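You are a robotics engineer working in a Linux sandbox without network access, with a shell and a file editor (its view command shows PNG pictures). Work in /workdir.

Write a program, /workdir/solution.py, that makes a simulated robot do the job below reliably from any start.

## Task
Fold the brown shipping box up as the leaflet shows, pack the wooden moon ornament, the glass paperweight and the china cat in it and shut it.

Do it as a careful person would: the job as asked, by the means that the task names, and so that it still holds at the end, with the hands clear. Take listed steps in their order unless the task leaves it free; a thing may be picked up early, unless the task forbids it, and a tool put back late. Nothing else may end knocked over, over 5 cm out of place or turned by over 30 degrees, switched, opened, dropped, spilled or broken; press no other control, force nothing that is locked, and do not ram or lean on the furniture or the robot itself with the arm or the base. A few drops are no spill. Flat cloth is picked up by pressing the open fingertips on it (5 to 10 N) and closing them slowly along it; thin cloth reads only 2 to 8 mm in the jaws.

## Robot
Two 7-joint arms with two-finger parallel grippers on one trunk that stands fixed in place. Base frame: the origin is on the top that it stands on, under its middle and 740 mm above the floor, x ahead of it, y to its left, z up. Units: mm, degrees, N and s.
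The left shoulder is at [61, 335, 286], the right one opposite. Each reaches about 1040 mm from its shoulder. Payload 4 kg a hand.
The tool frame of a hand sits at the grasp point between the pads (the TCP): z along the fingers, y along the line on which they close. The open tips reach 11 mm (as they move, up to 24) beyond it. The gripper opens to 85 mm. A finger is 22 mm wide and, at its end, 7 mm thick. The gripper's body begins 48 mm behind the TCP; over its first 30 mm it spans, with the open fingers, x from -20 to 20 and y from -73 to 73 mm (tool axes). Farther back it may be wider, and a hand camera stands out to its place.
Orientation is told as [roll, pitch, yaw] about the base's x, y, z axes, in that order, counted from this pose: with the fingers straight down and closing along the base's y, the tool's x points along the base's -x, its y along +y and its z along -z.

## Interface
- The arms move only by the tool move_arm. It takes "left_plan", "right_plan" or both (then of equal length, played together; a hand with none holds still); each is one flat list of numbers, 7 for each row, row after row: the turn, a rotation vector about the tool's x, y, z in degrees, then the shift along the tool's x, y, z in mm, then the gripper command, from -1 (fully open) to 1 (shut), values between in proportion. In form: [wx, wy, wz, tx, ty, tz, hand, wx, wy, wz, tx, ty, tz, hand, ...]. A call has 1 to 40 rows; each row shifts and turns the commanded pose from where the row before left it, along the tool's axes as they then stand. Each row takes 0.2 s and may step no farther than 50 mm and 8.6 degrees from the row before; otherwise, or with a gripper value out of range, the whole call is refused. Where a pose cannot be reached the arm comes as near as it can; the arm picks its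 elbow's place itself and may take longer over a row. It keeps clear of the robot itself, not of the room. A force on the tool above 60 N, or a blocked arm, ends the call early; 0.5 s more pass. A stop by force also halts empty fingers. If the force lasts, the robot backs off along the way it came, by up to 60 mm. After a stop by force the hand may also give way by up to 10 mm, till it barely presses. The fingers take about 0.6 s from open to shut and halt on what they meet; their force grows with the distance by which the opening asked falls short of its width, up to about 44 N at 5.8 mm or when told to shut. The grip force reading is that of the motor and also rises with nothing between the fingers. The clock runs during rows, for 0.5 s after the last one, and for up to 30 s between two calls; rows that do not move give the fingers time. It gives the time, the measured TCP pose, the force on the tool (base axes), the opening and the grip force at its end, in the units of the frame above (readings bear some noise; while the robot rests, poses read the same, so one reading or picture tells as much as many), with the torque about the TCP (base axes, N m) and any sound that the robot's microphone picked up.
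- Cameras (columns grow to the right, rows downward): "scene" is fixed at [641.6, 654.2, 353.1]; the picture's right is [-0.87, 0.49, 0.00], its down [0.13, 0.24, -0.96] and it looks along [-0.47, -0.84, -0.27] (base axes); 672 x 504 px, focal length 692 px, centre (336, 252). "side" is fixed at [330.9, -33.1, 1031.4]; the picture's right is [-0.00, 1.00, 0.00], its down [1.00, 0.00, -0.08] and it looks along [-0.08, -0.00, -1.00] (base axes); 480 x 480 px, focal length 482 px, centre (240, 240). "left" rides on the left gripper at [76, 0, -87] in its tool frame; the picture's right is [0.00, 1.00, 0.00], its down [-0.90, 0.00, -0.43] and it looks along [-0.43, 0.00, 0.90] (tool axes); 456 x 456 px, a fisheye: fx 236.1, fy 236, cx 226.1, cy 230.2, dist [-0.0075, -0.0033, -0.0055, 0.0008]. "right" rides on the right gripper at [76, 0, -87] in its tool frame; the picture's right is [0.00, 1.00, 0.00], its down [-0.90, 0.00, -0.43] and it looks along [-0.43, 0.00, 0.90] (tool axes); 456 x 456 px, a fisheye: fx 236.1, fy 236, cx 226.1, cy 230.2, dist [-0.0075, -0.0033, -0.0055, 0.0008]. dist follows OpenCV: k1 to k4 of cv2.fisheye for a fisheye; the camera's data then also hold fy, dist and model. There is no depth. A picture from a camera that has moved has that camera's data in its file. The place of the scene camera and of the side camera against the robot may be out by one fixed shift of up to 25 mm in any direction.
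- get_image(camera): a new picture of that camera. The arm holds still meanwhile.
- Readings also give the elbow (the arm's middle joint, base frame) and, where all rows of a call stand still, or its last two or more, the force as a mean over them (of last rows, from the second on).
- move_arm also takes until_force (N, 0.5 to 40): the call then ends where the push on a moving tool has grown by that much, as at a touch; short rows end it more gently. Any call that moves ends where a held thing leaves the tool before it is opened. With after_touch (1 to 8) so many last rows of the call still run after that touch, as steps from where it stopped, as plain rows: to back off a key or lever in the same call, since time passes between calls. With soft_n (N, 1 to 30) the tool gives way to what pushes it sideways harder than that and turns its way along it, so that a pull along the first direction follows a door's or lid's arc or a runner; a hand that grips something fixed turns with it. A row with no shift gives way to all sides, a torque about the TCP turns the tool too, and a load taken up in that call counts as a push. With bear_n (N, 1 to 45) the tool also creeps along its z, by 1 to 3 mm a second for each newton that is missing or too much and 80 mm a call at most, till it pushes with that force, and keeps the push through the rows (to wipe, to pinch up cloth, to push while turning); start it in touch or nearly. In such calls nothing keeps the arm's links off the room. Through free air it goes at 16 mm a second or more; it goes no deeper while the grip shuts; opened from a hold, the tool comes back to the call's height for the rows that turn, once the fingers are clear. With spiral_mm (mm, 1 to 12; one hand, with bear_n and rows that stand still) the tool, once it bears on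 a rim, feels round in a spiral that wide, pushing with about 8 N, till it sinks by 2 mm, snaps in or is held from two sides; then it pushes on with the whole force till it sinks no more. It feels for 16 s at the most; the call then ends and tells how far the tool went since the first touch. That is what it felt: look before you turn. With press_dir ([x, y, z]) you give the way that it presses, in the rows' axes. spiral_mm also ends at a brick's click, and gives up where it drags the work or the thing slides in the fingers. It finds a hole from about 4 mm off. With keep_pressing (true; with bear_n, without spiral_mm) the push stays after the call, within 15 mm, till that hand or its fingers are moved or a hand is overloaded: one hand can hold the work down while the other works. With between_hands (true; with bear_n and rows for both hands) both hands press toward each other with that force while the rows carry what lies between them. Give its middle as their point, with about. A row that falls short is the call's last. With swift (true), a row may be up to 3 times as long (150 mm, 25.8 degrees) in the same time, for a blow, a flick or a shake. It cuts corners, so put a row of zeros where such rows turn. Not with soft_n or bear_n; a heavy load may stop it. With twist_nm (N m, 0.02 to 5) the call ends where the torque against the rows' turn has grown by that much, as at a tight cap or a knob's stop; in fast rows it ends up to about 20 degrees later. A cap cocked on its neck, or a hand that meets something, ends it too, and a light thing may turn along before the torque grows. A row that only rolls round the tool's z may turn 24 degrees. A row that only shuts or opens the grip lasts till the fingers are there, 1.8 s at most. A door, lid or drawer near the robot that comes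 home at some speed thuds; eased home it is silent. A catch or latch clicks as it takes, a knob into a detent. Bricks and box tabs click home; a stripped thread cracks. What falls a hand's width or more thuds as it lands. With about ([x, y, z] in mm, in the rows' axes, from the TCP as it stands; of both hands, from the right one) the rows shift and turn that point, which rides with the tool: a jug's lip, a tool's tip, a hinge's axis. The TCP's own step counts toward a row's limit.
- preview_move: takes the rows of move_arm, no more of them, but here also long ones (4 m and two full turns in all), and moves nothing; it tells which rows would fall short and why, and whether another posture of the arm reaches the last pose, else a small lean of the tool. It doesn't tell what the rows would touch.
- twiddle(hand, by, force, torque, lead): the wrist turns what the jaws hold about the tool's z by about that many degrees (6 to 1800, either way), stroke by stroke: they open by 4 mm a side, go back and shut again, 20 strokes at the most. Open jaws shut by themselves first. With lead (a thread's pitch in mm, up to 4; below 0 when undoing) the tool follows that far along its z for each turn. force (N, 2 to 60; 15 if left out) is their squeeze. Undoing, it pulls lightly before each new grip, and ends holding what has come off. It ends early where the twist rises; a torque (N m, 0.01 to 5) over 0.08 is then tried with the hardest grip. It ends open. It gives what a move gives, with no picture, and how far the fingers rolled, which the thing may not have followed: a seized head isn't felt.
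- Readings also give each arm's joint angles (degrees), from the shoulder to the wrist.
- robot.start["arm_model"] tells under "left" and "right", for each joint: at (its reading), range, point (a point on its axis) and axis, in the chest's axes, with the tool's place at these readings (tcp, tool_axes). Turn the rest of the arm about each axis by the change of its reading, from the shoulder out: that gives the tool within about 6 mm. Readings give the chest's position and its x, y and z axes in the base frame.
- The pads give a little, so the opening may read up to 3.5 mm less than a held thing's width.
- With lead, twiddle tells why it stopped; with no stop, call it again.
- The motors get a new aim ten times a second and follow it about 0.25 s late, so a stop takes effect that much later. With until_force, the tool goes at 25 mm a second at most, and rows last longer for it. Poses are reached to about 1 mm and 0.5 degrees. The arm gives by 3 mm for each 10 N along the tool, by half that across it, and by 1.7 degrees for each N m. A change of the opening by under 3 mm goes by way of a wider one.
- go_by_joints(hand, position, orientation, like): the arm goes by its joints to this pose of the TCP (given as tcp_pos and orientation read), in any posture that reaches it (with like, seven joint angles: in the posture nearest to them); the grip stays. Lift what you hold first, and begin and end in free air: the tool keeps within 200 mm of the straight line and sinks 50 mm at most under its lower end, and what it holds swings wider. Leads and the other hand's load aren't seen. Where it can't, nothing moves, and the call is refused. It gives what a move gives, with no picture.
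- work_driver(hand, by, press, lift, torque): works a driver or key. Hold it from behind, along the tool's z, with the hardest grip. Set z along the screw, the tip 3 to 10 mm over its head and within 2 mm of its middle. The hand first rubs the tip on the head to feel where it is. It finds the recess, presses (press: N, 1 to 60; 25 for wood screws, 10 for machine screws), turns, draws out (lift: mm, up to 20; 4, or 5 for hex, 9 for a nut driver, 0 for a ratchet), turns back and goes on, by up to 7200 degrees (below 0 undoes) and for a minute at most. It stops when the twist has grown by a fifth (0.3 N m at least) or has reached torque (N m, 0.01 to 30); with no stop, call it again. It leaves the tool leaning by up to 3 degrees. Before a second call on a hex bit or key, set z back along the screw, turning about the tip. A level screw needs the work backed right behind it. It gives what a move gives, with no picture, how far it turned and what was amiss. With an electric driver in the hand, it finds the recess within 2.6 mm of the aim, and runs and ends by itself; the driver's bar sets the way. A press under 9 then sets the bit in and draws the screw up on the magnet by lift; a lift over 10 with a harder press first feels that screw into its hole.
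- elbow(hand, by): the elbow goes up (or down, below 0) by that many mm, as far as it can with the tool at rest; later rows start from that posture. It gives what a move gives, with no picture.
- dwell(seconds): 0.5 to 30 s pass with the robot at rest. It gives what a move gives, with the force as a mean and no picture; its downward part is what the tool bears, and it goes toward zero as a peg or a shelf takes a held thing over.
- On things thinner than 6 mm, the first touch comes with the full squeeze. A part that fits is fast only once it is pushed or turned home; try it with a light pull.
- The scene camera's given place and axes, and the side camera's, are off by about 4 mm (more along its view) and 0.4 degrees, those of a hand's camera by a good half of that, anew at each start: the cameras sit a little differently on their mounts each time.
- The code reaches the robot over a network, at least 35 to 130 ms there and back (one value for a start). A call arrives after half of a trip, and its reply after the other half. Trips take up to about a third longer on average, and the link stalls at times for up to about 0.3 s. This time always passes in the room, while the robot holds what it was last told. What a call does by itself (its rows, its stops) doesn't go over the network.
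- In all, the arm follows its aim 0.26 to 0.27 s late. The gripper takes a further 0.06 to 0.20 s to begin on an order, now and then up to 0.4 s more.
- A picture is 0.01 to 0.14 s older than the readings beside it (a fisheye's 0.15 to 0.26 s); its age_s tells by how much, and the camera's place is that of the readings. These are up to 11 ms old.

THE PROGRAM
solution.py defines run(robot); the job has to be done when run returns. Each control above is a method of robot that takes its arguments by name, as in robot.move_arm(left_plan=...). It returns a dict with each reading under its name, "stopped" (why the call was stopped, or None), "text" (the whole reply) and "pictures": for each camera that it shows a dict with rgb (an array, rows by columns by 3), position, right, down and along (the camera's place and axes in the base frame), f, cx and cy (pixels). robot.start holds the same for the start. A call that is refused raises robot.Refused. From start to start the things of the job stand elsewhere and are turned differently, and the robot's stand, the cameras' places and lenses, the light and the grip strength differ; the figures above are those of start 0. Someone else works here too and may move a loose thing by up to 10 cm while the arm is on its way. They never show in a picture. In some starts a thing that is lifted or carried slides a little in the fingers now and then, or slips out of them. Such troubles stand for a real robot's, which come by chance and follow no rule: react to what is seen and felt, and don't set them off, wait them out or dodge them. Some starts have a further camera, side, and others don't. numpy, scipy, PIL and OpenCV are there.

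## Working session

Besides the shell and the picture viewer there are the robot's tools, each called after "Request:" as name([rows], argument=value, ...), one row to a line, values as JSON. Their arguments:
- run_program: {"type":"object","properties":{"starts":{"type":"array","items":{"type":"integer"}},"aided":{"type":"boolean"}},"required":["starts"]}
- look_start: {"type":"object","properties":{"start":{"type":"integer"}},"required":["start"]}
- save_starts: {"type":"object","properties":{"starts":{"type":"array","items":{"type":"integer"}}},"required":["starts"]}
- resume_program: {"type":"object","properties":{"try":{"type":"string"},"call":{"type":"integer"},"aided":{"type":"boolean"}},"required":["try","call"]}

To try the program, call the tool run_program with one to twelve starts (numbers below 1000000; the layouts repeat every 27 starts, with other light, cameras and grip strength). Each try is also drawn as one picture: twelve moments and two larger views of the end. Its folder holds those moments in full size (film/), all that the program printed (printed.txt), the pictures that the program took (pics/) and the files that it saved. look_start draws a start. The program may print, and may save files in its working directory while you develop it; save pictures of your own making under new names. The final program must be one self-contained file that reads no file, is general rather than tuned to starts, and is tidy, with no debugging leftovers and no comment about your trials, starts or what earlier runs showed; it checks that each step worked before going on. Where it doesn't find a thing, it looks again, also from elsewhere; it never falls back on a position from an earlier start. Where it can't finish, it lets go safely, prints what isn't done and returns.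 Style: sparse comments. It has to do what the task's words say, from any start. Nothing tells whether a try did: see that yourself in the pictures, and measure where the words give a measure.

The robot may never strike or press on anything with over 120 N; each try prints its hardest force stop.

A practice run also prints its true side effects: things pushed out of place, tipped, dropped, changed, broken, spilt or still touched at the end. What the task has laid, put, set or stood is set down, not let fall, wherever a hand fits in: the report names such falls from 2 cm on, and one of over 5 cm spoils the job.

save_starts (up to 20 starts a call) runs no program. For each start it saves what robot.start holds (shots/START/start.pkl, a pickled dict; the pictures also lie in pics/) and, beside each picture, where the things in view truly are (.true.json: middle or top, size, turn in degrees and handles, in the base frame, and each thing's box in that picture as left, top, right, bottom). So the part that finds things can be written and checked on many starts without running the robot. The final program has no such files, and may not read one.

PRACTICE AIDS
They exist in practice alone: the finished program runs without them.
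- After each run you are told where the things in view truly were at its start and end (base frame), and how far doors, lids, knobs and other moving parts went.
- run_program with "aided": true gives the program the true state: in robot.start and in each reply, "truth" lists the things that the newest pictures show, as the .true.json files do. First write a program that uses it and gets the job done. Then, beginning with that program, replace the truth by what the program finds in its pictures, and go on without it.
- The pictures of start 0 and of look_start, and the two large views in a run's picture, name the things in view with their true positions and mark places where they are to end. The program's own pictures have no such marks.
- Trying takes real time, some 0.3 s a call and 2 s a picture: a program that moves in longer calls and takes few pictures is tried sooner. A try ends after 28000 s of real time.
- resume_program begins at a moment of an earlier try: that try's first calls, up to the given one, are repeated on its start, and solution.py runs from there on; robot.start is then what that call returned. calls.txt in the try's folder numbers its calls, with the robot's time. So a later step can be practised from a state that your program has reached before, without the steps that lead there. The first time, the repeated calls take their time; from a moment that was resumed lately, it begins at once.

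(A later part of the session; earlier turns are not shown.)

```bash
cd /workdir; cat dev/lib1.py
```

```text
import numpy as np, cv2
from scipy.spatial.transform import Rotation as Rot
np.set_printoptions(precision=1, suppress=True, linewidth=200)
UP = np.array([0., 0., 1.])
TIP = np.array([0., 0., 23.8])
OPEN_TIP = np.array([0., 0., 10.5])
def vec(*a): return np.array(a, float)
def unit(v):
    v = np.array(v, float); return v / np.linalg.norm(v)
def sind(a): return np.sin(np.radians(a))
def cosd(a): return np.cos(np.radians(a))
def wrap(a): return (a + 180) % 360 - 180
def bearing(v): return np.degrees(np.arctan2(v[1], v[0]))
def turn(axis, deg): return Rot.from_rotvec(unit(axis) * np.radians(deg)).as_matrix()
def angle_between(A, B): return np.degrees(Rot.from_matrix(A.T @ B).magnitude())
def down(yaw, lean=(0, 0)):
    R = np.array([[cosd(yaw), sind(yaw), 0], [sind(yaw), -cosd(yaw), 0], [0, 0, -1.]])
    return Rot.from_rotvec([-lean[1], lean[0], 0], degrees=True).as_matrix() @ R
def yaw_lean(R):
    b = -R[:, 2]; n = np.hypot(b[0], b[1])
    lean = b[:2] / max(n, 1e-9) * np.degrees(np.arctan2(n, b[2]))
    return bearing(Rot.from_rotvec([lean[1], -lean[0], 0], degrees=True).apply(R[:, 0])), lean
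def still(n): return n
class Arm:
    def __init__(s, bot, name):
        s.bot, s.name = bot, name
        s.sign = 1 if name == 'left' else -1
        s.shoulder = vec(60, 330 * s.sign, 286)
        s.pressed = False
        s.sync(); s.grip = 1 - 2 * min(85, s.gap) / 85
    def read(s, k): return np.array(s.bot.last[f'{s.name}_{k}'], float)
    @property
    def pose(s): return s.read('tcp_pos'), Rot.from_euler('xyz', s.read('orientation'), degrees=True).as_matrix() @ np.diag([-1., 1, -1])
    @property
    def gap(s): return float(s.read('finger_gap'))
    @property
    def force(s): return s.read('mean force' if s.name + '_mean force' in s.bot.last else 'contact_force')
    def sync(s): s.p, s.R = s.pose
    def at(s, off=TIP):
        p, R = s.pose; return p + R @ off
    def aim(s, off=TIP): return s.p + s.R @ off
    def way(s, pts, off=TIP, step=40, spin=8):
        """pts: (point, R or None, grip or None)"""
        out = []; a, A, g = s.aim(off), s.R, s.grip
        for w in pts:
            w = w if isinstance(w, tuple) else (w,)
            b = np.array(w[0], float); B = w[1] if len(w) > 1 and w[1] is not None else A
            h = w[2] if len(w) > 2 else g
            r = Rot.from_matrix(A.T @ B).as_rotvec(); d = np.linalg.norm(r)
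            n = max(1, int(np.ceil(max(np.linalg.norm(b - a) / step, (np.linalg.norm(b - a) + d * np.linalg.norm(off)) / 48, np.degrees(d) / spin) - 1e-6)))
            for k in range(1, n + 1):
                R = A @ Rot.from_rotvec(r * k / n).as_matrix()
                out.append((a + (b - a) * k / n - R @ off, R, h))
            a, A, g = b, B, h
        return out
    def go(s, *pts, off=TIP, step=40, spin=8, rest=0, **kw):
        w = s.way(pts, off, step, spin); return s.bot.play({s: w + w[-1:] * rest}, **kw)
    def route(s, p, R, g, height, off=TIP):
        a = s.aim(); b = p + R @ (TIP - off); (y0, l0), (y1, l1) = yaw_lean(s.R), yaw_lean(R)
        top = lambda q, M: vec(q[0], q[1], max(q[2], height))
        A, B = top(a, s.R), top(b, R)
        wa, wb = A - s.R[:, 2] * 333 - s.shoulder, B - R[:, 2] * 333 - s.shoulder
        h0, h1 = bearing(wa), bearing(wb); r0, r1 = np.hypot(*wa[:2]), np.hypot(*wb[:2])
        t0, t1 = h0 + wrap(y0 - h0), h1 + wrap(y1 - h1)
        n = int(np.ceil(max(abs(t1 - t0) / 8, np.linalg.norm(l1 - l0) / 8, np.linalg.norm(B - A) / 45, 1)))
        pts = [(A, s.R)] if A[2] > a[2] + 1 else []
        for k in np.arange(1, n + 1) / n:
            M = down(t0 + (t1 - t0) * k, l0 + (l1 - l0) * k); q = A + (B - A) * k
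            w = (q - M[:, 2] * 333 - s.shoulder)[:2]; r = np.linalg.norm(w)
            q = q + np.r_[w / r * max(0, min(r0, r1, 300) - r), 0]
            pts.append((q, M, g))
        return s.way(pts + [(b, R, g)], step=48, spin=8.5)
    def travel(s, p, R, g=1, height=160, off=TIP): return s.bot.play({s: s.route(np.array(p, float), R, g, height, off)})
    def raise_elbow(s):
        e = s.read('elbow'); t = s.bot.last['time_s']; s.bot.take(s.bot.r.elbow(hand=s.name, by=200)); print('elbow', s.name, e, s.read('elbow'), s.read('joint angles'), round(s.bot.last['time_s'] - t, 1))
    def touch(s, d, dist, f=3, step=3):
        r = s.go(s.aim() + unit(d) * dist, step=step, until_force=f); return bool(r['stopped'])
    def press(s, f, d=-UP, rows=4):
        s.pressed = True
        return s.bot.play({s: [(s.p, s.R, s.grip)] * rows}, bear_n=f, keep_pressing=True, press_dir=[float(x) for x in s.R.T @ d])
    def hold(s, p, R, f=25, g=1, off=TIP, height=160):
        s.travel(p + UP * 7, R, g, height, off); s.touch(-UP, 15); s.press(f)
    def lift(s, dz=90, g=None):
        goal = s.aim() + UP * dz
        for _ in range(2):
            r = s.go((goal, None, s.grip if g is None else g), rest=2 * s.pressed)
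            if s.pressed: s.sync(); s.pressed = False
            if not r['stopped']: break
class Bot:
    def __init__(s, robot):
        s.r = robot; s.truth = {}; s.calls = 0
        s.take(robot.start); s.calls = 0
        s.left, s.right = Arm(s, 'left'), Arm(s, 'right')
    def take(s, r):
        s.calls += 1
        if 'left_tcp_pos' in r: s.last = r
        odd = [l[:160] for l in r.get('text', '').split('\n') if l.strip() and not l.startswith(('left', 'right', 'time_s', 'chest', 'head pan', 'truth', 'stopped', 'taken', 'stops so far', 'hardest'))]
        if odd: print('TEXT', s.calls, odd)
        t = r.get('truth')
        if t:
            for x in (t['things'] if isinstance(t, dict) else t): s.truth[x['name']] = x
        return r
    def pic(s, c): return s.take(s.r.get_image(camera=c))['pictures'][c]
    def play(s, paths, **kw):
        n = max(map(len, paths.values()))
        paths = {a: p + p[-1:] * (n - len(p)) for a, p in paths.items()}
        for i in range(0, n, 40):
            plans = {}
            for a, path in paths.items():
                rows = []
                for p, R, g in path[i:i + 40]:
                    rows += [*Rot.from_matrix(a.R.T @ R).as_rotvec(degrees=True), *(a.R.T @ (p - a.p)), g]
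                    a.p, a.R, a.grip = p, R, g
                plans[a.name + '_plan'] = [float(x) for x in rows]
            r = s.take(s.r.move_arm(**plans, **kw))
            if r['stopped']:
                if 'changed by as much' not in r['stopped'] and 'held thing left' not in r['stopped']: print('STOP', s.calls, r['stopped'][:200])
                for a in paths: a.sync()
                break
            for a in paths:
                e, t = np.linalg.norm(a.pose[0] - a.p), angle_between(a.pose[1], a.R)
                if np.linalg.norm(a.force) < 2.5 and 'bear_n' not in kw and (e > 6 or t > 2.5) and not a.pressed:
                    print('RESYNC', s.calls, a.name, round(e, 1), round(t, 1), a.read('joint angles'), [l for l in r['text'].split('\n') if 'short' in l][:1])
                    a.sync()
        return r
B = 'brown shipping box'
LOG = open('log.txt', 'a')
def print(*a):
    LOG.write(' '.join(str(x) for x in a) + '\n'); LOG.flush()
SHORT = {'right side':'RS','left side':'LS','right front ear':'RFE','left front ear':'LFE','right back ear':'RBE','left back ear':'LBE','front wall':'FW','wall top':'WT','inner wall':'IW','back wall':'BW','lid':'LID','lid flap':'FL','right lid wing':'RW','left lid wing':'LW'}
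def hinges(b):
    H = {SHORT[n[19:]]: t['now'] for n, t in b.truth.items() if n.startswith(B) and 'now' in t}
    return ' '.join(f'{k}={H[k]:.0f}' for k in SHORT.values() if k in H and abs(H[k]) > .7)
def ang(b, k): return b.truth[B + ' ' + [n for n in SHORT if SHORT[n] == k][0]]['now']
class Frame:
    def __init__(s, x, y, yaw): s.c, s.yaw, s.F = vec(x, y, 0), yaw, turn(UP, yaw)
    def __call__(s, *p): return s.c + s.F @ vec(*p)
    def dir(s, *p): return s.F @ vec(*p)
    def local(s, p): return s.F.T @ (p - s.c)
    def down(s, yaw, lean=(0, 0)): return s.F @ down(yaw, lean)
def frame(b):
    t = b.truth[B]; return Frame(t['centre'][0], t['centre'][1], t['yaw'])
def tell(b, tag='', *arms, off=TIP, W=None):
    t = b.truth[B]; W = W or frame(b)
    print(f"#{b.calls} {b.last['time_s']:.0f}s", tag, 'box', [round(x) for x in t['centre']], t['yaw'], t['tilt'] or '', hinges(b), *[f'| {a.name[0]} {W.local(a.at(off))} F{W.F.T @ a.force}' for a in arms])
def drag(b, a, goal, f=10, gain=1.2):
    W = frame(b); G = Frame(*goal); R = W.down(0)
    a.travel(W(0, 30, 10), R, -1, 200, OPEN_TIP); a.touch(-UP, 15); a.press(f)
    p = a.aim(OPEN_TIP); q = G(*W.local(p))
    a.go((p + (q - p) * gain, turn(UP, wrap(G.yaw - W.yaw) * 1.5) @ R), off=OPEN_TIP, step=6, spin=1.5, bear_n=f)
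    tell(b, 'dragged', a); a.lift(30)
```

```bash
cd /workdir; cat dev/ops.py dev/e10.py dev/ops2.py
```

```text
def stepper(b, a, W, off, other=None):
    def mv(pts, tag='', **kw):
        r = a.go(*pts, off=off, rest=2, **kw); tell(b, tag, a, *([other] if other else []), off=off, W=W); return r
    return mv
def side(b, s, work, hold, overs=((156, 6),)):
    W = frame(b); off = vec(-11, 0, 23.8)
    R = lambda lean: W.down(0 if s > 0 else 180, (-s * lean, 0))
    hold.hold(W(-s * 60, 0, 3), W.down(180 if s > 0 else 0, (-s * 10, 0)), 42)
    work.travel(W(s * 151, 0, 6), R(6), 1, 160, off); work.touch(-UP, 15); z0 = work.at(off)[2]
    mv = stepper(b, work, W, off, hold)
    P = lambda x, z, l: (W(s * x, 0, z0 + z), R(l))
    x = 128
    mv([P(148, -.5, 6), P(144, -1, 6), P(138, -1.5, 6), P(133, -2, 6), P(x, -2, 6)], 'in')
    for _ in range(2):
        lack = 21 - work.force @ W.dir(s, 0, 0)
        if lack < 2: break
        x -= min(8, lack / 1.0); mv([P(x, -2, 6)], 'more')
    edge = s * W.local(work.at(off))[0]; d = edge - x; h = edge - 45.5
    arc = lambda t, d: P(h + 45.5 * cosd(t) - d, 45.5 * sind(t) - 2, 6)
    mv([arc(t, d) for t in (3, 6, 10, 14, 18, 22)], 'arc')
    mv([arc(t, d * k) for t, k in ((26, .95), (31, .85), (36, .75), (42, .6))], 'arc')
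    mv([P(x + h - 99, 29, l) for x, l in ((118, 5), (113, 4), (108, 2), (103, 0), (97, 0))], 'up')
    for over, t in overs:
        end = (99 + 38 * cosd(over) + 1.5 * sind(over) - 5, 1.5 + 38 * sind(over) - 1.5 * cosd(over) - 3.5)
        mv([P(90, 30, 0), P(82, 30, 0), P(74, 28, 0), P(*end, 0)], 'over')
        b.take(b.r.dwell(seconds=t)); tell(b, f'dwell {t}', work, off=off)
        mv([P(76, 34, 0), P(90, 38, 0), P(105, 38, 0), P(120, 38, 0)], 'rel')
    work.lift(70); hold.lift(100); tell(b)
def ear(b, s, e, work, yaw, over=150, r=40):
    """e=-1 front, +1 back"""
    W = frame(b); R = W.down(yaw); mv = stepper(b, work, W, TIP)
    hx, hy = (4.6, 11) if yaw % 180 else (11, 4.6)
    def P(t, gap=0):
        n = 1.5 + hy * abs(sind(t)) + hx * abs(cosd(t)) + gap
        return W(s * (100 - r * sind(t) + n * cosd(t)), e * (73.4 + r * cosd(t) + n * sind(t)), 9)
    work.travel(P(-25, 12) + UP * 50, R, 1, 80); work.go(P(-25, 12), step=15)
    mv([P(t, -1) for t in range(-15, 91, 15)] + [P(t, -1) for t in np.linspace(100, over, 5)], 'over')
    b.take(b.r.dwell(seconds=3))
    mv([P(t, 2) for t in np.linspace(over, 80, 5)], 'rel')
    work.lift(60)
def grip_for(w): return 1 - 2 * w / 85
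def chain(fw, wt, iw):
    a = np.cumsum([fw, wt, iw]); L = vec(45, 6.7, 44)
    return vec(95.7 - L @ cosd(a), L @ sind(a))
def front_up(b, work, hold, x0=43, yaw=-90, k=1):
    W = frame(b); R0 = W.down(yaw); Y = W.dir(0, 1, 0)
    off = lambda s: R0.T @ W.dir(s * k * 45.5, 11, 0) + OPEN_TIP
    A, Bf = off(1), off(-1)
    R = lambda roll, skew: turn(UP, k * skew) @ turn(Y, -k * roll) @ R0
    hold.hold(W(0, 58, 3), W.down(90, (0, 18)), 42)
    xa, xb = x0 + k * 45.5, x0 - k * 45.5
    work.travel(W(xa, -181, 6), R(-1, 4), -1, 100, A); work.touch(-UP, 15); z0 = work.at(A)[2]
    mv = stepper(b, work, W, A)
    work.go(W(xa, -178, z0 - .3), off=A)
    W = frame(b); y0 = -171; work.go(W(xa, -174, z0 - .3), off=A, step=2)
    P = lambda x, c, d, dz=0: W(x, y0 + c[0] + d, z0 + c[1] + dz)
    c = chain(6, 6, 6)
    mv([P(xa, (0, 0), 3.5, -1), P(xa, chain(2, 2, 2), 3.5), P(xa, chain(4, 4, 4), 3.5), P(xa, c, 3.5)], 'lift')
    mv([(P(xa, c, 3.5), R(8, 4))], 'roll', spin=5)
    mv([(P(xa, c, 3.5), R(8, 0))], 'yaw', spin=2)
    mv = stepper(b, work, W, Bf); dz = -91 * sind(8)
    mv([(P(xb, c, 3.5, dz), R(8, -3))], 'yaw', spin=2)
    mv([(P(xb, chain(10, 9, 8), 3, dz), R(4, -3)), (P(xb, chain(15, 12, 11), 3, dz), R(0, -2))], 'up')
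    mv([(P(xb, chain(f, 14, 12), 3, dz - d), R(0, 0)) for f, d in ((22, 0), (30, 0), (40, 3), (50, 8))], 'up')
    mv([W(xb, -112, 68), W(xb, -98, 66), W(xb, -86, 64), W(xb, -76, 64)], 'up')
    b.take(b.r.dwell(seconds=3))
    mv([W(xb, -100, 60), W(xb, -135, 55), W(xb, -165, 55)], 'rel')
    work.lift(60)
def roll_over(b, work, x=20, yaw=-90):
    W = frame(b); R = lambda l: W.down(yaw, (0, l)); off = R(0).T @ W.dir(0, -11, 0) + TIP
    mv = stepper(b, work, W, off)
    P = lambda y, z, l=0: (W(x, y, z), R(l))
    work.travel(W(x, -185, 62), R(0), 1, 120, off)
    mv([P(y - 22, z) for y, z in ((-140, 62), (-120, 70), (-100, 78), (-80, 82), (-70, 82))], 'up')
    mv([P(y - 22, z) for y, z in ((-60, 78), (-52, 71), (-44, 62), (-38, 53), (-30, 47))], 'over')
    mv([P(-45, 45), P(-40, 43)], 'flat')
    arc = lambda f, r, d: P(-69.8 + r * cosd(f) + (1.5 - d) * sind(f), 46.5 - r * sind(f) + (1.5 - d) * cosd(f), min(12, f / 5))
    for fs in ((10, 20, 30), (40, 50, 60), (70, 80), (90,)):
        r = mv([arc(f, 30 + f / 22, 3) for f in fs], f'down {fs[-1]}')
    for d in (6, 9):
        r = mv([arc(90, 34, d)], f'push {d}')
    print(r['text'][:300])
    mv([P(-55, 16, 12)], 'rel')
    work.lift(80)
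def crease(b, hinge, out, w, work, hold, hold_at, over, t=6, flip=False, hflip=False, H=21):
    """hinge (x,y) in box frame, out: outward bearing"""
    W0 = frame(b); c = W0(*hinge, 0); W = Frame(c[0], c[1], W0.yaw + out)
    off = vec(11 if flip else -11, 0, 23.8); k = w / 45.5
    R = lambda lean: W.down(180 if flip else 0, (-lean, 0))
    hold.hold(W(*hold_at, 3), W.down(0 if hflip else 180, (-10, 0)), 42)
    work.travel(W(w + 6.5, 0, 6), R(6), 1, 160, off); work.touch(-UP, 15); z0 = work.at(off)[2]
    mv = stepper(b, work, W, off, hold)
    P = lambda u, z, l: (W(u, 0, z0 + z), R(l))
    u = w - 16.5
    mv([P(w + 3.5, -.5, 6), P(w - .5, -1, 6), P(w - 6.5, -1.5, 6), P(w - 11.5, -2, 6), P(u, -2, 6)], 'in')
    for _ in range(2):
        lack = H - work.force @ W.dir(1, 0, 0)
        if lack < 2: break
        u -= min(8, lack); mv([P(u, -2, 6)], 'more')
    edge = W.local(work.at(off))[0]; d = edge - u; h = edge - w
    arc = lambda t, d: P(h + w * cosd(t) - d, w * sind(t) - 2, 6)
    mv([arc(t, d) for t in (3, 6, 10, 14, 18, 22)], 'arc')
    mv([arc(t, d * q) for t, q in ((26, .95), (31, .85), (36, .75), (42, .6))], 'arc')
    mv([P(x * k + h, 29 * k, l) for x, l in ((19, 5), (14, 4), (9, 2), (4, 0), (-2, 0))], 'up')
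    end = (-.85 * w - 10, w * sind(over) + 1)
    if over < 135:
        u = 22.5 * cosd(over) / sind(over) + 1.8 - 4
        mv([P(u / 2, 24, 0), P(u, 24, 0)], 'over')
    else: mv([P(-9 * k, 30 * k, 0), P(-17 * k, 30 * k, 0), P(-27 * k, 28 * k, 0), P(-38 * k, 24 * k, 0), P(end[0], max(end[1], 20 * k), 0), P(end[0], max(end[1], 13 * k), 0), P(*end, 0)], 'over')
    b.take(b.r.dwell(seconds=t)); tell(b, f'dwell {t}', work, off=off, W=W)
    if over < 135:
        mv([P(u, 24, 0) for u in (6, 12, 20, 30, 40)], "rel")
    else: mv([P(-36 * k, 22 * k, 0), P(-23 * k, 34 * k, 0), P(-9 * k, 38 * k, 0), P(6, 38 * k, 0), P(21, 38 * k, 0)], 'rel')
    work.lift(70); hold.lift(100); tell(b)
def back_up(b, work, hold, x=45):
    W = frame(b)
    hold.hold(W(-20, -10, 3), W.down(-90, (0, -12)), 25)
    T = lambda l: W.down(90, (0, l)); off = T(0).T @ W.dir(0, -11, 0) + TIP
    C = lambda t, dz=-15, r=189: W(x, 76.5 + r * cosd(t), 1.5 + r * sind(t) + dz)
    work.travel(W(x, 290, 10), T(0), 1, 140, off); mv = stepper(b, work, W, off, hold)
    mv([W(x, 280, 3), W(x, 270, 3), W(x, 263, 3)], 'in')
    mv([C(t, 0, 186) for t in (2, 5, 8, 12)], 'up'); mv([C(t, 0, 186) for t in (16, 20, 25)], 'up')
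    mv([C(30, -5), C(35, -10), C(40)], 'up'); mv([(C(t), T(t / 6)) for t in (50, 60, 70, 80, 88, 94)], 'up')
    b.take(b.r.dwell(seconds=3)); tell(b)
    mv([(C(t), T(max(0, t - 40) / 4)) for t in (80, 70, 60, 50, 40, 32)], 'rel')
    work.go(work.aim() + W.dir(0, 15, 60)); hold.lift(100); tell(b)
def shut(b, work, hold, x=-20, hx=65):
    W = frame(b)
    T = lambda l: W.down(90, (0, l)); off = T(0).T @ W.dir(0, -11, 0) + TIP
    Rh = lambda l: W.down(-90, (0, -l)); oh = Rh(0).T @ W.dir(0, -.5, 0) + TIP
    hold.hold(W(hx, -78, 48), Rh(22), 15, off=oh, height=100); hp = hold.aim(oh)
    C = lambda t, dz=-15: W(x, 76.5 + 189 * cosd(t), 1.5 + 189 * sind(t) + dz)
    work.travel(C(30) + W.dir(0, 10, 0), T(0), 1, 200, off); mv = stepper(b, work, W, off, hold)
    mv([(C(t), T(t / 4)) for t in (40, 50, 60, 70, 80)], 'up')
    A = lambda a, r=90, d=0: (W(x, 76.5 - r * cosd(a) - (d - 1.5) * sind(a), 46.5 + r * sind(a) + (1.5 - d) * cosd(a)), T(25))
    mv([A(a, 80 + a / 2) for a in (95, 85, 75, 65, 55, 45, 35, 26)], 'shut'); b.pic(hold.name)
    for l in (14, 7, 0):
        hold.go((hp, Rh(l)), off=oh, spin=3, rest=2); tell(b, f'roll {l}', work, hold, W=W)
    b.pic(hold.name)
    for a in (22, 18, 15, 12, 9):
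        mv([A(a)], f'shut {a}')
        if np.linalg.norm(work.force) > 25: break
    hold.go((hp, Rh(12)), off=oh, spin=4); hold.lift(60); mv = stepper(b, work, W, off)
    for a, d in ((6, 0), (3, 0), (0, 0), (0, 3), (0, 6), (0, 9)):
        if np.linalg.norm(work.force) > 15: break
        mv([A(a, 90, d)], f'press {a} {d}')
    b.take(b.r.dwell(seconds=3))
    mv([work.aim(off) + UP * 10], 'up10'); mv([work.aim(off) + UP * 20], 'up30')
    work.go(work.aim() + UP * 130, step=12); tell(b)
    b.take(b.r.dwell(seconds=20)); tell(b)
def run(robot):
    b = Bot(robot); tell(b); L, R = b.left, b.right
    W = frame(b); R.travel(W(200, -220, 200), W.down(-90))
    L.lift(80); L.travel(W(30, 200, 200), W.down(90))
    front_up(b, R, L)
    W = frame(b); work = R; x = 0
    T = lambda l: W.down(-90, (0, l)); oo = T(0).T @ W.dir(0, -11, 0) + TIP
    P = lambda y, z, l=0: (W(x, y, z), T(l))
    work.travel(W(x, -182, 62), T(0), 1, 120, oo)
    mv = stepper(b, work, W, oo)
    mv([P(y - 22, z) for y, z in ((-140, 62), (-120, 70), (-100, 78), (-80, 83), (-62, 84), (-48, 80))], 'up')
    mv([P(y - 22, z) for y, z in ((-36, 73), (-25, 69), (-14, 68))], 'over')
    mv([P(-39, 67)], 'back'); mv([P(-43, 66)], 'back')
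    mv([P(-41.5, 58)], 'flat'); mv([P(-40.5, 50)], 'flat')
    arc = lambda f, r, d=2.5: P(-72 + r * cosd(f) - (d - 1.5) * sind(f), 47 + max(0, 2 - f / 15) - r * sind(f) - (d - 1.5) * cosd(f), max(0, f - 30) / 5)
    for f in range(30, 91, 30):
        mv([arc(g, 32 + g / 15) for g in (f - 20, f - 10, f)], f'down {f}')
        if np.linalg.norm(work.force) > 30: break
    b.pic('right'); b.pic('left')
    mv = stepper(b, work, W, oo, L)
    for d in range(8, 60, 5):
        if np.linalg.norm(work.force) > 42: break
        r = mv([arc(90, 38, d)], f'push {d}')
        if ang(b, 'IW') + ang(b, 'WT') > 176: print(r['text'][-400:]); break
    work.go(work.aim(oo) + W.dir(0, d + 10, 3), off=oo, step=8); tell(b, 'rel')
    work.lift(60); tell(b)
    W = frame(b); work.go((W(0, -73, 60), T(0))); work.touch(-UP, 20, 3); tell(b, 'top', work)
    for k in range(4):
        work.go(work.aim() - UP * 3, rest=2); tell(b, 'top', work)
    work.lift(80); tell(b); L.lift(100); tell(b)
def back_up(b, work, hold, x=45):
    W = frame(b); X = W.dir(1, 0, 0)
    hold.hold(W(-20, -30, 3), W.down(-90, (0, -12)), 25)
    R0 = W.down(0, (0, -8)); off = vec(0, 0, 14); H = W(x, 76.5, 1.5)
    p0 = W(x, 261, 20)
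    work.travel(p0 + UP * 50, R0, grip_for(30), 130, off); work.go(p0, off=off, step=12)
    work.go((p0, R0, 1), off=off, rest=3); tell(b, f'pinch {work.gap}', work, off=off)
    mv = stepper(b, work, W, off)
    Q = lambda t: (H + turn(X, t) @ (p0 - H) * (1 + t / 1500), turn(X, t * .9) @ R0)
    mv([Q(t) for t in range(4, 37, 4)], 'lift')
    b.take(b.r.dwell(seconds=3))
    mv([Q(t) for t in range(32, 15, -4)], 'lower')
    work.go((work.aim(), None, grip_for(30)), rest=3); work.go(work.aim() - work.R[:, 2] * 50); tell(b, 'free')
    T = lambda l: W.down(90, (0, l)); off = T(0).T @ W.dir(0, -11, 0) + TIP
    C = lambda t, dz=-15: W(x, 76.5 + 189 * cosd(t), 1.5 + 189 * sind(t) + dz)
    work.travel(W(x, 280, 10), T(0), 1, 140, off); mv = stepper(b, work, W, off, hold)
    mv([C(t) for t in (7, 12, 17, 23, 30, 40)], 'up'); mv([(C(t), T(t / 6)) for t in (50, 60, 70, 80, 88, 94)], 'up')
    b.take(b.r.dwell(seconds=5)); tell(b)
    mv([(C(t), T(max(0, t - 40) / 4)) for t in (80, 70, 60, 50, 40, 32)], 'rel')
    work.go(work.aim() + W.dir(0, 15, 60)); hold.lift(100); tell(b)
def pack(b, a, name, x):
    W = frame(b); t = b.truth[name]; Z = np.zeros(3); p = vec(*t['centre'][:2], 16)
    h = bearing(p - a.shoulder); yaw = h + (t['yaw'] - h + 90) % 180 - 90
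    a.travel(p + UP * 50, down(yaw), grip_for(75), 260, Z); b.pic(a.name); a.go(p + UP * 6, off=Z, step=15)
    a.go((a.aim(Z), None, 1), off=Z, rest=4); g = a.gap
    a.go(a.aim() + UP * 60, rest=4); print(name, t, 'gap', g, a.gap, a.force)
    a.travel(W(x, 0, 60), W.down(0), 1, 260, Z); a.go(W(x, 0, 32), off=Z, step=15); a.touch(-UP, 15, 2)
    tell(b, 'set', a, off=Z)
    a.go((a.aim(), None, grip_for(g + 12)), rest=4); a.lift(100); print(W.local(np.array(b.truth[name]['centre'])))
def preclose(b, work, hold, x=20, last=48):
    W = frame(b)
    T = lambda l: W.down(90, (0, l)); off = T(0).T @ W.dir(0, -11, 0) + TIP
    Rh = W.down(-90, (0, -12)); oh = W.down(-90).T @ W.dir(0, 11, 0) + TIP
    hold.hold(W(30, -74, 48), Rh, 20, off=oh, height=120)
    C = lambda t, dz=-15: W(x, 76.5 + 189 * cosd(t), 1.5 + 189 * sind(t) + dz)
    work.travel(C(30) + W.dir(0, 10, 0), T(0), 1, 260, off); mv = stepper(b, work, W, off, hold)
    mv([(C(t), T(t / 6)) for t in (40, 50, 60, 70, 80)], 'up')
    A = lambda a, bw=88, r=120, d=0: (W(x, 76.5 + 45 * cosd(bw) - r * cosd(a) - (d - 1.5) * sind(a), 1.5 + 45 * sind(bw) + r * sind(a) + (1.5 - d) * cosd(a)), T(15))
    mv([A(a) for a in (95, 85, 75, 65, 55, last)], 'shut')
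    for a in (40, 35, 30):
        mv([A(a)], 'more')
        if np.linalg.norm(work.force) > 4: break
    b.take(b.r.dwell(seconds=5))
    mv([A(a) for a in (45, 55, 65, 75, 85, 95, 105)] + [(C(60), T(10))], 'rel')
    work.go(work.aim() + W.dir(0, 15, 60)); hold.lift(100); tell(b)
def squeeze_shut(b, plus, minus, s=92, yaws=(0, 0), d=17):
    W = frame(b); arms = {1: plus, -1: minus}; Y = dict(zip((1, -1), yaws))
    offs = {k: W.down(y).T @ W.dir(-k * 11, 0, 0) + TIP for k, y in Y.items()}
    def P(k, bw, lid, x, d, lean, out=3):
        f = bw + lid
        return W(k * x, 76.5 + 45 * cosd(bw) + s * cosd(f) - d * sind(f), 1.5 + 45 * sind(bw) + s * sind(f) + d * cosd(f)), W.F @ turn((1, 0, 0), -lean) @ down(Y[k], (out * k, 0))
    def mv(pts, tag):
        w = {a: a.way([P(k, *q) for q in pts], offs[k]) for k, a in arms.items()}
        b.play({a: p + p[-1:] * 2 for a, p in w.items()}); tell(b, tag, plus, minus, W=W)
        bw, f = ang(b, 'BW'), ang(b, 'BW') + ang(b, 'LID'); q = frame(b).local(plus.at())[1:] - vec(76.5 + 45 * cosd(bw), 1.5 + 45 * sind(bw))
        print('   s,d', round(q @ vec(cosd(f), sind(f))), round(q @ vec(-sind(f), cosd(f))))
    th = min(ang(b, 'RW'), ang(b, 'LW')); bw, lid = ang(b, 'BW'), ang(b, 'LID')
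    D = lambda a: d - 2 - 37.4 * (1 - sind(a))
    l0 = 90 - (bw + lid + 36)
    for k in (-1, 1): arms[k].travel(*P(k, bw, lid, 108 + 37.4 * cosd(th), D(th), l0), 1, 240, offs[k])
    for q in (0, .25, .5, .75, 1):
        a = th + (90 - th) * q
        mv([(bw, lid, 96 + 37.4 * cosd(a) - 3.5 * q, D(a), l0)], 'fold')
    grip = 92.5
    mv([(bw, lid, grip, d, l0, 14)], 'roll')
    for _ in range(2):
        half = sum(k * W.local(a.at(offs[k]))[0] for k, a in arms.items()) / 2
        grip -= half - 95.3; print('half', half, grip)
        mv([(bw, lid, grip, d, l0, 14)], 'squeeze')
    b.pic(minus.name)
    S = lambda t: (bw + (90 - bw) * t, lid + (48 - lid) * t, grip, d, l0 * (1 - t), 14)
    for t in (.25, .5, .75, 1): mv([S(t - .16), S(t - .08), S(t)], 'close')
    for l in (54, 60, 66, 74):
        mv([(90, l - 3, grip, d, 0, 14), (90, l, grip, d, 0, 14)], 'down')
    b.pic(minus.name)
    mv([(90, 74, 96, d, 0, 14), (90, 74, 102, d, 0, 14), (90, 74, 115, d, 0, 14)], 'let go')
    b.take(b.r.dwell(seconds=5)); tell(b)
    plus.lift(120); minus.lift(120)
    minus.travel(W(-60, 260, 200), W.down(Y[-1]))
    W = frame(b); plus.travel(W(0, -40, 100), W.down(-90), 1, 170); mv = stepper(b, plus, W, TIP)
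    for z in (80, 70, 60, 54, 49, 46, 43):
        mv([W(0, -40, z)], f'press {z}')
        if plus.force[2] > 10: break
    b.take(b.r.dwell(seconds=3))
    plus.go(plus.aim() + UP * 20, step=5); plus.lift(120); tell(b)
    b.take(b.r.dwell(seconds=20)); tell(b)
```

```bash
cd /workdir; for f in dev/e8.py dev/e9.py dev/e11.py dev/e12.py dev/e13.py dev/e14.py dev/e17.py dev/tv.py dev/sv.py dev/t1.py dev/t2.py dev/t3.py dev/layouts.py mont.py last.sh; do echo "== $f"; cat $f; done; ls runs | tail -30; ls runs/048_start29
```

```text
== dev/e8.py
def run(robot):
    b = Bot(robot); tell(b); L, R = b.left, b.right
    R.lift(100)
    W = frame(b); R.travel(W(130, -150, 160), W.down(0))
    side(b, 1, R, L)
    side(b, -1, L, R)
    W = frame(b); R.travel(W(100, -130, 160), W.down(-90))
    L.hold(W(70, 200, 3), W.down(90), 15)
    ear(b, 1, -1, R, -90); ear(b, -1, 1, R, -90)
    L.lift(100); R.hold(W(70, -150, 3), W.down(-90), 15)
    ear(b, 1, 1, L, 0); ear(b, -1, -1, L, -90)
    R.lift(100); tell(b)
    W = frame(b); R.travel(W(200, -220, 200), W.down(-90))
    L.lift(80); L.travel(W(30, 200, 200), W.down(90))
    front_up(b, R, L)
    roll_over(b, R)
    L.lift(100); tell(b)
    b.pic('right'); b.pic('left')
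== dev/e9.py
def run(robot):
    b = Bot(robot); tell(b); L, R = b.left, b.right
    old = tell
    def t2(b, tag='', *a, **k):
        old(b, tag, *a, **k); print(R.gap); b.pic('right'); b.pic('scene')
    globals()['tell'] = t2
    roll_over(b, R)
== dev/e11.py
def run(robot):
    b = Bot(robot); tell(b); L, R = b.left, b.right
    W = frame(b); L.lift(80); L.travel(W(170, 260, 200), W.down(0)); R.lift(60)
    crease(b, (94.6, 205), 0, 37.4, L, R, (-140, 0), 172)
    crease(b, (-94.6, 205), 180, 37.4, R, L, (-140, 0), 172)
    W = frame(b); L.travel(W(100, 330, 200), W.down(90))
    crease(b, (45, 264.6), 90, 38.4, L, R, (-125, 0), 125)
    W = frame(b); L.lift(60); R.lift(60)
    back_up(b, L, R)
    b.pic('left'); b.pic('right')
    shut(b, L, R)
    b.pic('left'); b.pic('right')
== dev/e12.py
def run(robot):
    b = Bot(robot); tell(b); L, R = b.left, b.right
    W = frame(b); L.lift(60); R.lift(60); R.travel(W(0, -100, 180), W.down(-90)); L.travel(W(120, 260, 200), W.down(0))
    back_up(b, L, R)
    b.pic('left'); b.pic('right')
    shut(b, L, R)
    b.pic('left'); b.pic('right')
== dev/e13.py
def run(robot):
    b = Bot(robot); tell(b); L, R = b.left, b.right
    W = frame(b); L.lift(80); L.travel(W(170, 260, 200), W.down(0)); R.lift(60)
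    crease(b, (94.6, 205), 0, 37.4, L, R, (-140, 0), 85, t=1)
    crease(b, (-94.6, 205), 180, 37.4, R, L, (-140, 0), 85, t=1)
    W = frame(b); L.travel(W(100, 330, 200), W.down(90))
    crease(b, (45, 264.6), 90, 38.4, L, R, (-125, 0), 171)
    W = frame(b); L.lift(60); R.lift(60)
    back_up(b, L, R)
    R.travel(W(160, -200, 200), W.down(-90))
    b.pic('side')
    for n, x in (('china cat', 56), ('wooden moon ornament', -58), ('glass paperweight', -3)): pack(b, L, n, x)
    b.pic('left'); tell(b)
    preclose(b, L, R)
    b.pic('left'); b.pic('right')
== dev/e14.py
def run(robot):
    b = Bot(robot); L, R = b.left, b.right; b.pic('side'); b.pic('scene'); b.pic('right'); tell(b)
    squeeze_shut(b, R, L)
    b.pic('left'); b.pic('right')
== dev/e17.py
import pickle
def run(robot):
    b = Bot(robot); L, R = b.left, b.right; D = []
    b.play({a: a.way([vec(*a.aim()[:2], max(a.aim()[2], 325))]) for a in (L, R)})
    def view(arms, x, y, yaw):
        w = {a: a.route(vec(x, y * a.sign, 330), down(yaw * a.sign), 1, 325) for a in arms}
        b.play({a: p + p[-1:] * 2 for a, p in w.items()})
        print(x, y, yaw, *[(a.at(), a.read('joint angles'), a.read('elbow')) for a in arms])
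        for a in arms:
            c = b.pic(a.name); D.append((a.name, c, {k: v for k, v in b.last.items() if k not in ('pictures', 'truth')}))
    view((L, R), 370, 200, 0)
    view((L, R), 330, 150, -90)
    view((L, R), 300, 110, -170)
    a = L if abs(frame(b).yaw) < 90 else R
    view((a,), 370, 420, -90)
    view((a,), 130, 660, 0)
    pickle.dump((D, b.truth), open('survey.pkl', 'wb'))
== dev/tv.py
import sys; sys.path.insert(0,'/workdir/dev'); sys.path.insert(0,'/workdir')
import time, pickle
from mont import mont
import sv
def use(*names):
    g={}
    for n in names: exec(compile(open(f'/workdir/src/{n}.py').read(),n,'exec'),g)
    return g
def survey_views(G,s):
    import numpy as np
    D,T=sv.load(s); cams={'left':G['Camera'](),'right':G['Camera']()}; V=[]
    for n,c,r in D:
        S=[G['TRUNK']]
        for a,sg in (('left',1),('right',-1)):
            R=G['Rotation'].from_euler('xyz',r[a+'_orientation'],degrees=True).as_matrix()@np.diag([-1.,1,-1])
            C,rad,_=G['arm_at'](sg,np.array(r[a+'_tcp_pos']),R,0,np.array(r[a+'_elbow']))
            Q=np.c_[C,rad]
            S.append(np.r_[Q[[0,5]],Q[-2:]] if a==n else Q)
        V.append(G['View'](c,cams[n],np.vstack(S)))
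    return V,T,cams
== dev/sv.py
import pickle, numpy as np, cv2, glob
SS=[29,35,50,43,48,46,38,33,37,40]
def load(s):
    D,T=pickle.load(open(f'/workdir/runs/048_start{s}/survey.pkl','rb')); return D,T
== dev/t1.py
from tv import *
G=use('a_base','b_model','c_sight'); globals().update(G)
np.set_printoptions(precision=1,suppress=True,linewidth=200)
ims=[]
for s in sv.SS:
    t0=time.time(); V,T,cams=survey_views(G,s); V=V[2:]
    learn_table_colour(V)
    for c in cams.values(): c.table=c.table+[0,.03]
    sc,b=find_box(V,Box(0,0,0)); learn_table_colour(V,b)
    b1,q1=fit_box(V,b,{})
    b2,q2=fit_box(V,b,{},True)
    t=T['brown shipping box']; tr=np.r_[t['centre'][:2],t['yaw']]
    e=lambda b:np.r_[(b.place-tr)[:2],wrap(b.place[2]-tr[2])]
    print(s,round(sc,2),e(b),e(b1),round(q1,2),e(b2),round(q2,2),*[c.mount*[1,1,1,57.3,57.3,57.3,100] for c in cams.values()],round(time.time()-t0,1))
    if s in (29,50,40):
        for v in V[:4]:
            im=v.lens['rgb'][:,:,::-1].copy(); im[~v.clear]//=2; m=match_edges(v,b2,4)
            im[v.bare_table()&v.clear,1]=220
            for p in m.targets: cv2.circle(im,tuple(np.round(p).astype(int)),1,(255,0,0),-1)
            ims.append(im[:330])
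mont(ims,'/workdir/m1.png',4,380)
== dev/t2.py
from tv import *
G=use('a_base','b_model','c_sight'); globals().update(G)
np.set_printoptions(precision=1,suppress=True,linewidth=200)
R={}
for s in sv.SS:
    V,T,cams=survey_views(G,s)
    t=T['brown shipping box']; tr=np.r_[t['centre'][:2],t['yaw']]; b=Box(*tr); learn_table_colour(V,b)
    e=lambda b:np.r_[(b.place-tr)[:2],wrap(b.place[2]-tr[2])]
    for v in V: v.lens['cx']-=.5; v.lens['cy']-=.5
    out=[]
    for sub in (V[2:],V):
        for c in cams.values(): c.mount=np.zeros(7)
        b2,q2=fit_box(sub,b,{},True,(8,5,4,4)); out.append(e(b2))
    print(s,*out,*[c.mount*[1,1,1,57.3,57.3,57.3,100] for c in cams.values()])
    P,Tn,F=edge_points(b2); rms=[]
    for v in V:
        m=match_edges(v,b2,4); p=P[m.use]+m.face*F[m.use]; r=dot(m.targets-v.project(p),m.normals)
        n=np.cross(Tn[m.use],UP); sc=dot(v.project(p+n)-v.project(p),m.normals)
        rms.append(np.sqrt(np.mean(r**2)) if len(r) else 0)
        for i,ri,si in zip(m.use,r,sc):
            if abs(si)>.35: R.setdefault(i,[]).append(ri/abs(si))
    print('   rms',np.array(rms)*10)
P,Tn,F=edge_points(Box(0,0,0)); names=sum([[n]*len(EDGES[n][0]) for n in PANELS],[])
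last=None
for i in sorted(R):
    if len(R[i])>4 and P[i,0]>=0:
        if names[i]!=last: print('\n'+names[i],end=': '); last=names[i]
        j=np.argmin(norm(P-P[i]*[-1,1,1])); 
        print(f'({P[i,0]:.0f},{P[i,1]:.0f}){np.median(R[i]+R.get(j,[])):+.1f}',end=' ')
== dev/t3.py
from tv import *
from scipy.optimize import least_squares
G=use('a_base','b_model','c_sight'); globals().update(G)
np.set_printoptions(precision=1,suppress=True,linewidth=200)
for s in sv.SS:
    V,T,cams=survey_views(G,s); C=list(cams.values())
    t=T['brown shipping box']; tr=np.r_[t['centre'][:2],t['yaw']]; b=Box(*tr); learn_table_colour(V,b)
    b2,q2=fit_box(V,b,{},True,(8,5,4,4)); M=[match_edges(v,b2,4) for v in V]
    P,Tn,F=edge_points(b2)
    # per-view residual pose after calibration
    out=[]
    for v,m in zip(V,M):
        p=P[m.use]+m.face*F[m.use]
        if len(p)<40: continue
        r=least_squares(lambda d: dot(v.project(p+np.r_[d,0])-m.targets,m.normals),[0,0],loss='soft_l1'); out.append(('L' if v.camera is C[0] else 'R')+str(r.x))
    print(s,(b2.place-tr)[:2],*out, sv.load(s)[0][0][2]['chest position'])
== dev/layouts.py
import json,glob,numpy as np
EDGE={0:410,1:390,2:270,4:340,9:390,11:275,13:370,14:425,17:420,21:380,25:305,26:368}
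FOOT={3:((310,190),(400,-215)),5:((380,-65),(330,-480)),6:((420,370),(390,-35)),7:((310,50),(290,-370)),8:((315,370),(240,-45)),10:((260,50),(350,-360)),12:((320,-80),(285,-490)),15:((440,270),(385,-160)),16:((410,210),(425,-220)),18:((390,30),(345,-390)),19:((315,10),(285,-410)),20:((320,290),(385,-130)),22:((390,300),(425,-130)),23:((275,370),(280,-50)),24:((310,20),(310,-400))}
def truth(s):
    T={}
    for f in glob.glob(f'/workdir/shots/{s}/pics/*.true.json'):
        t=json.load(open(f)); t=t['things'] if isinstance(t,dict) else t
        for x in t: T[x['name']]=x
    return T
HALF=[(0,-172),(96,-172),(96,-128),(100.5,-121.5),(102,-133),(131,-133),(143,-112),(144.5,-74),(144.5,74),(143,108),(132,126),(100,126),(95,129),(132,170),(132,246),(96,259),(90,266),(79,303),(0,303)]
OUT=np.array(HALF+[(-x,y) for x,y in HALF[::-1]],float)
if __name__=='__main__':
    import cv2,sys
    sys.path.insert(0,'/workdir'); from mont import mont
    ims=[]
    for s in range(27):
        T=truth(s); im=np.full((270,450,3),255,np.uint8)
        b=T['brown shipping box']; m=1 if s in EDGE else -1
        P=lambda x,y:(int(225+m*y*.36),int(70+x*.36))
        a=np.radians(b['yaw']); R=np.array([[np.cos(a),-np.sin(a)],[np.sin(a),np.cos(a)]])
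        W=lambda Q:np.array([P(*(R@q+b['centre'][:2])) for q in Q])
        cv2.fillPoly(im,[W(OUT)],(150,190,220)); cv2.polylines(im,[W(np.array([(-99,-76),(99,-76),(99,76),(-99,76)]))],True,(0,60,120))
        for c in ((60,330),(60,-330),(0,0)): cv2.circle(im,P(*c),17,(90,90,90),-1)
        for c in ((60,330),(60,-330)): cv2.circle(im,P(*c),int(245*.36),(200,200,200),1)
        if s in EDGE: cv2.line(im,P(EDGE[s],-600),P(EDGE[s],600),(0,0,0),1)
        else: cv2.line(im,P(*FOOT[s][0]),P(*FOOT[s][1]),(0,0,255),2)
        for n,t in T.items():
            if n.startswith('brown'): continue
            col={'wooden moon ornament':(0,120,255),'glass paperweight':(255,0,0),'china cat':(200,100,255)}.get(n,(0,160,0))
            if 'centre' in t: cv2.circle(im,P(*t['centre'][:2]),9,col,-1)
        cv2.putText(im,str(s),(5,20),0,.7,(0,0,0),2); cv2.rectangle(im,(0,0),(449,269),(0,0,0))
        ims.append(im)
    ims.append(ims[0]*0)
    cv2.imwrite('/workdir/m1.png',np.vstack([np.hstack(ims[i:i+4]) for i in range(0,28,4)]))
== mont.py
import sys, cv2, numpy as np
def mont(files, out, cols=4, w=480, labels=None):
    ims=[]
    for i,f in enumerate(files):
        im=cv2.imread(f) if isinstance(f,str) else f
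        if im is None: im=np.zeros((100,100,3),np.uint8)
        h=int(im.shape[0]*w/im.shape[1]); im=cv2.resize(im,(w,h),interpolation=cv2.INTER_AREA if w<im.shape[1] else cv2.INTER_CUBIC)
        if labels: cv2.putText(im,str(labels[i]),(4,16),0,0.55,(0,255,255),2)
        ims.append(im)
    H=max(i.shape[0] for i in ims)
    ims=[np.pad(i,((0,H-i.shape[0]),(0,0),(0,0))) for i in ims]
    while len(ims)%cols: ims.append(np.zeros_like(ims[0]))
    cv2.imwrite(out,np.vstack([np.hstack(ims[i:i+cols]) for i in range(0,len(ims),cols)]))
if __name__=='__main__':
    import os
    mont(sys.argv[4:],sys.argv[1],int(sys.argv[2]),int(sys.argv[3]),[os.path.basename(f)[:-4] for f in sys.argv[4:]])
== last.sh
cd /workdir; date; for d in $(ls -d runs/* | tail -${1:-1}); do echo $d; cat $d/log.txt; done
033_start17
034_start17
035_start17
036_start17
037_start17
038_start17
039_start17
040_start17
041_start17
042_start17
043_start17
044_start17
045_start17
046_start16
046_start19
046_start2
046_start21
046_start23
046_start8
047_start17
048_start29
048_start33
048_start35
048_start37
048_start38
048_start40
048_start43
048_start46
048_start48
048_start50
calls.txt
film
film.png
log.txt
pics
printed.txt
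solution.py
survey.pkl
```

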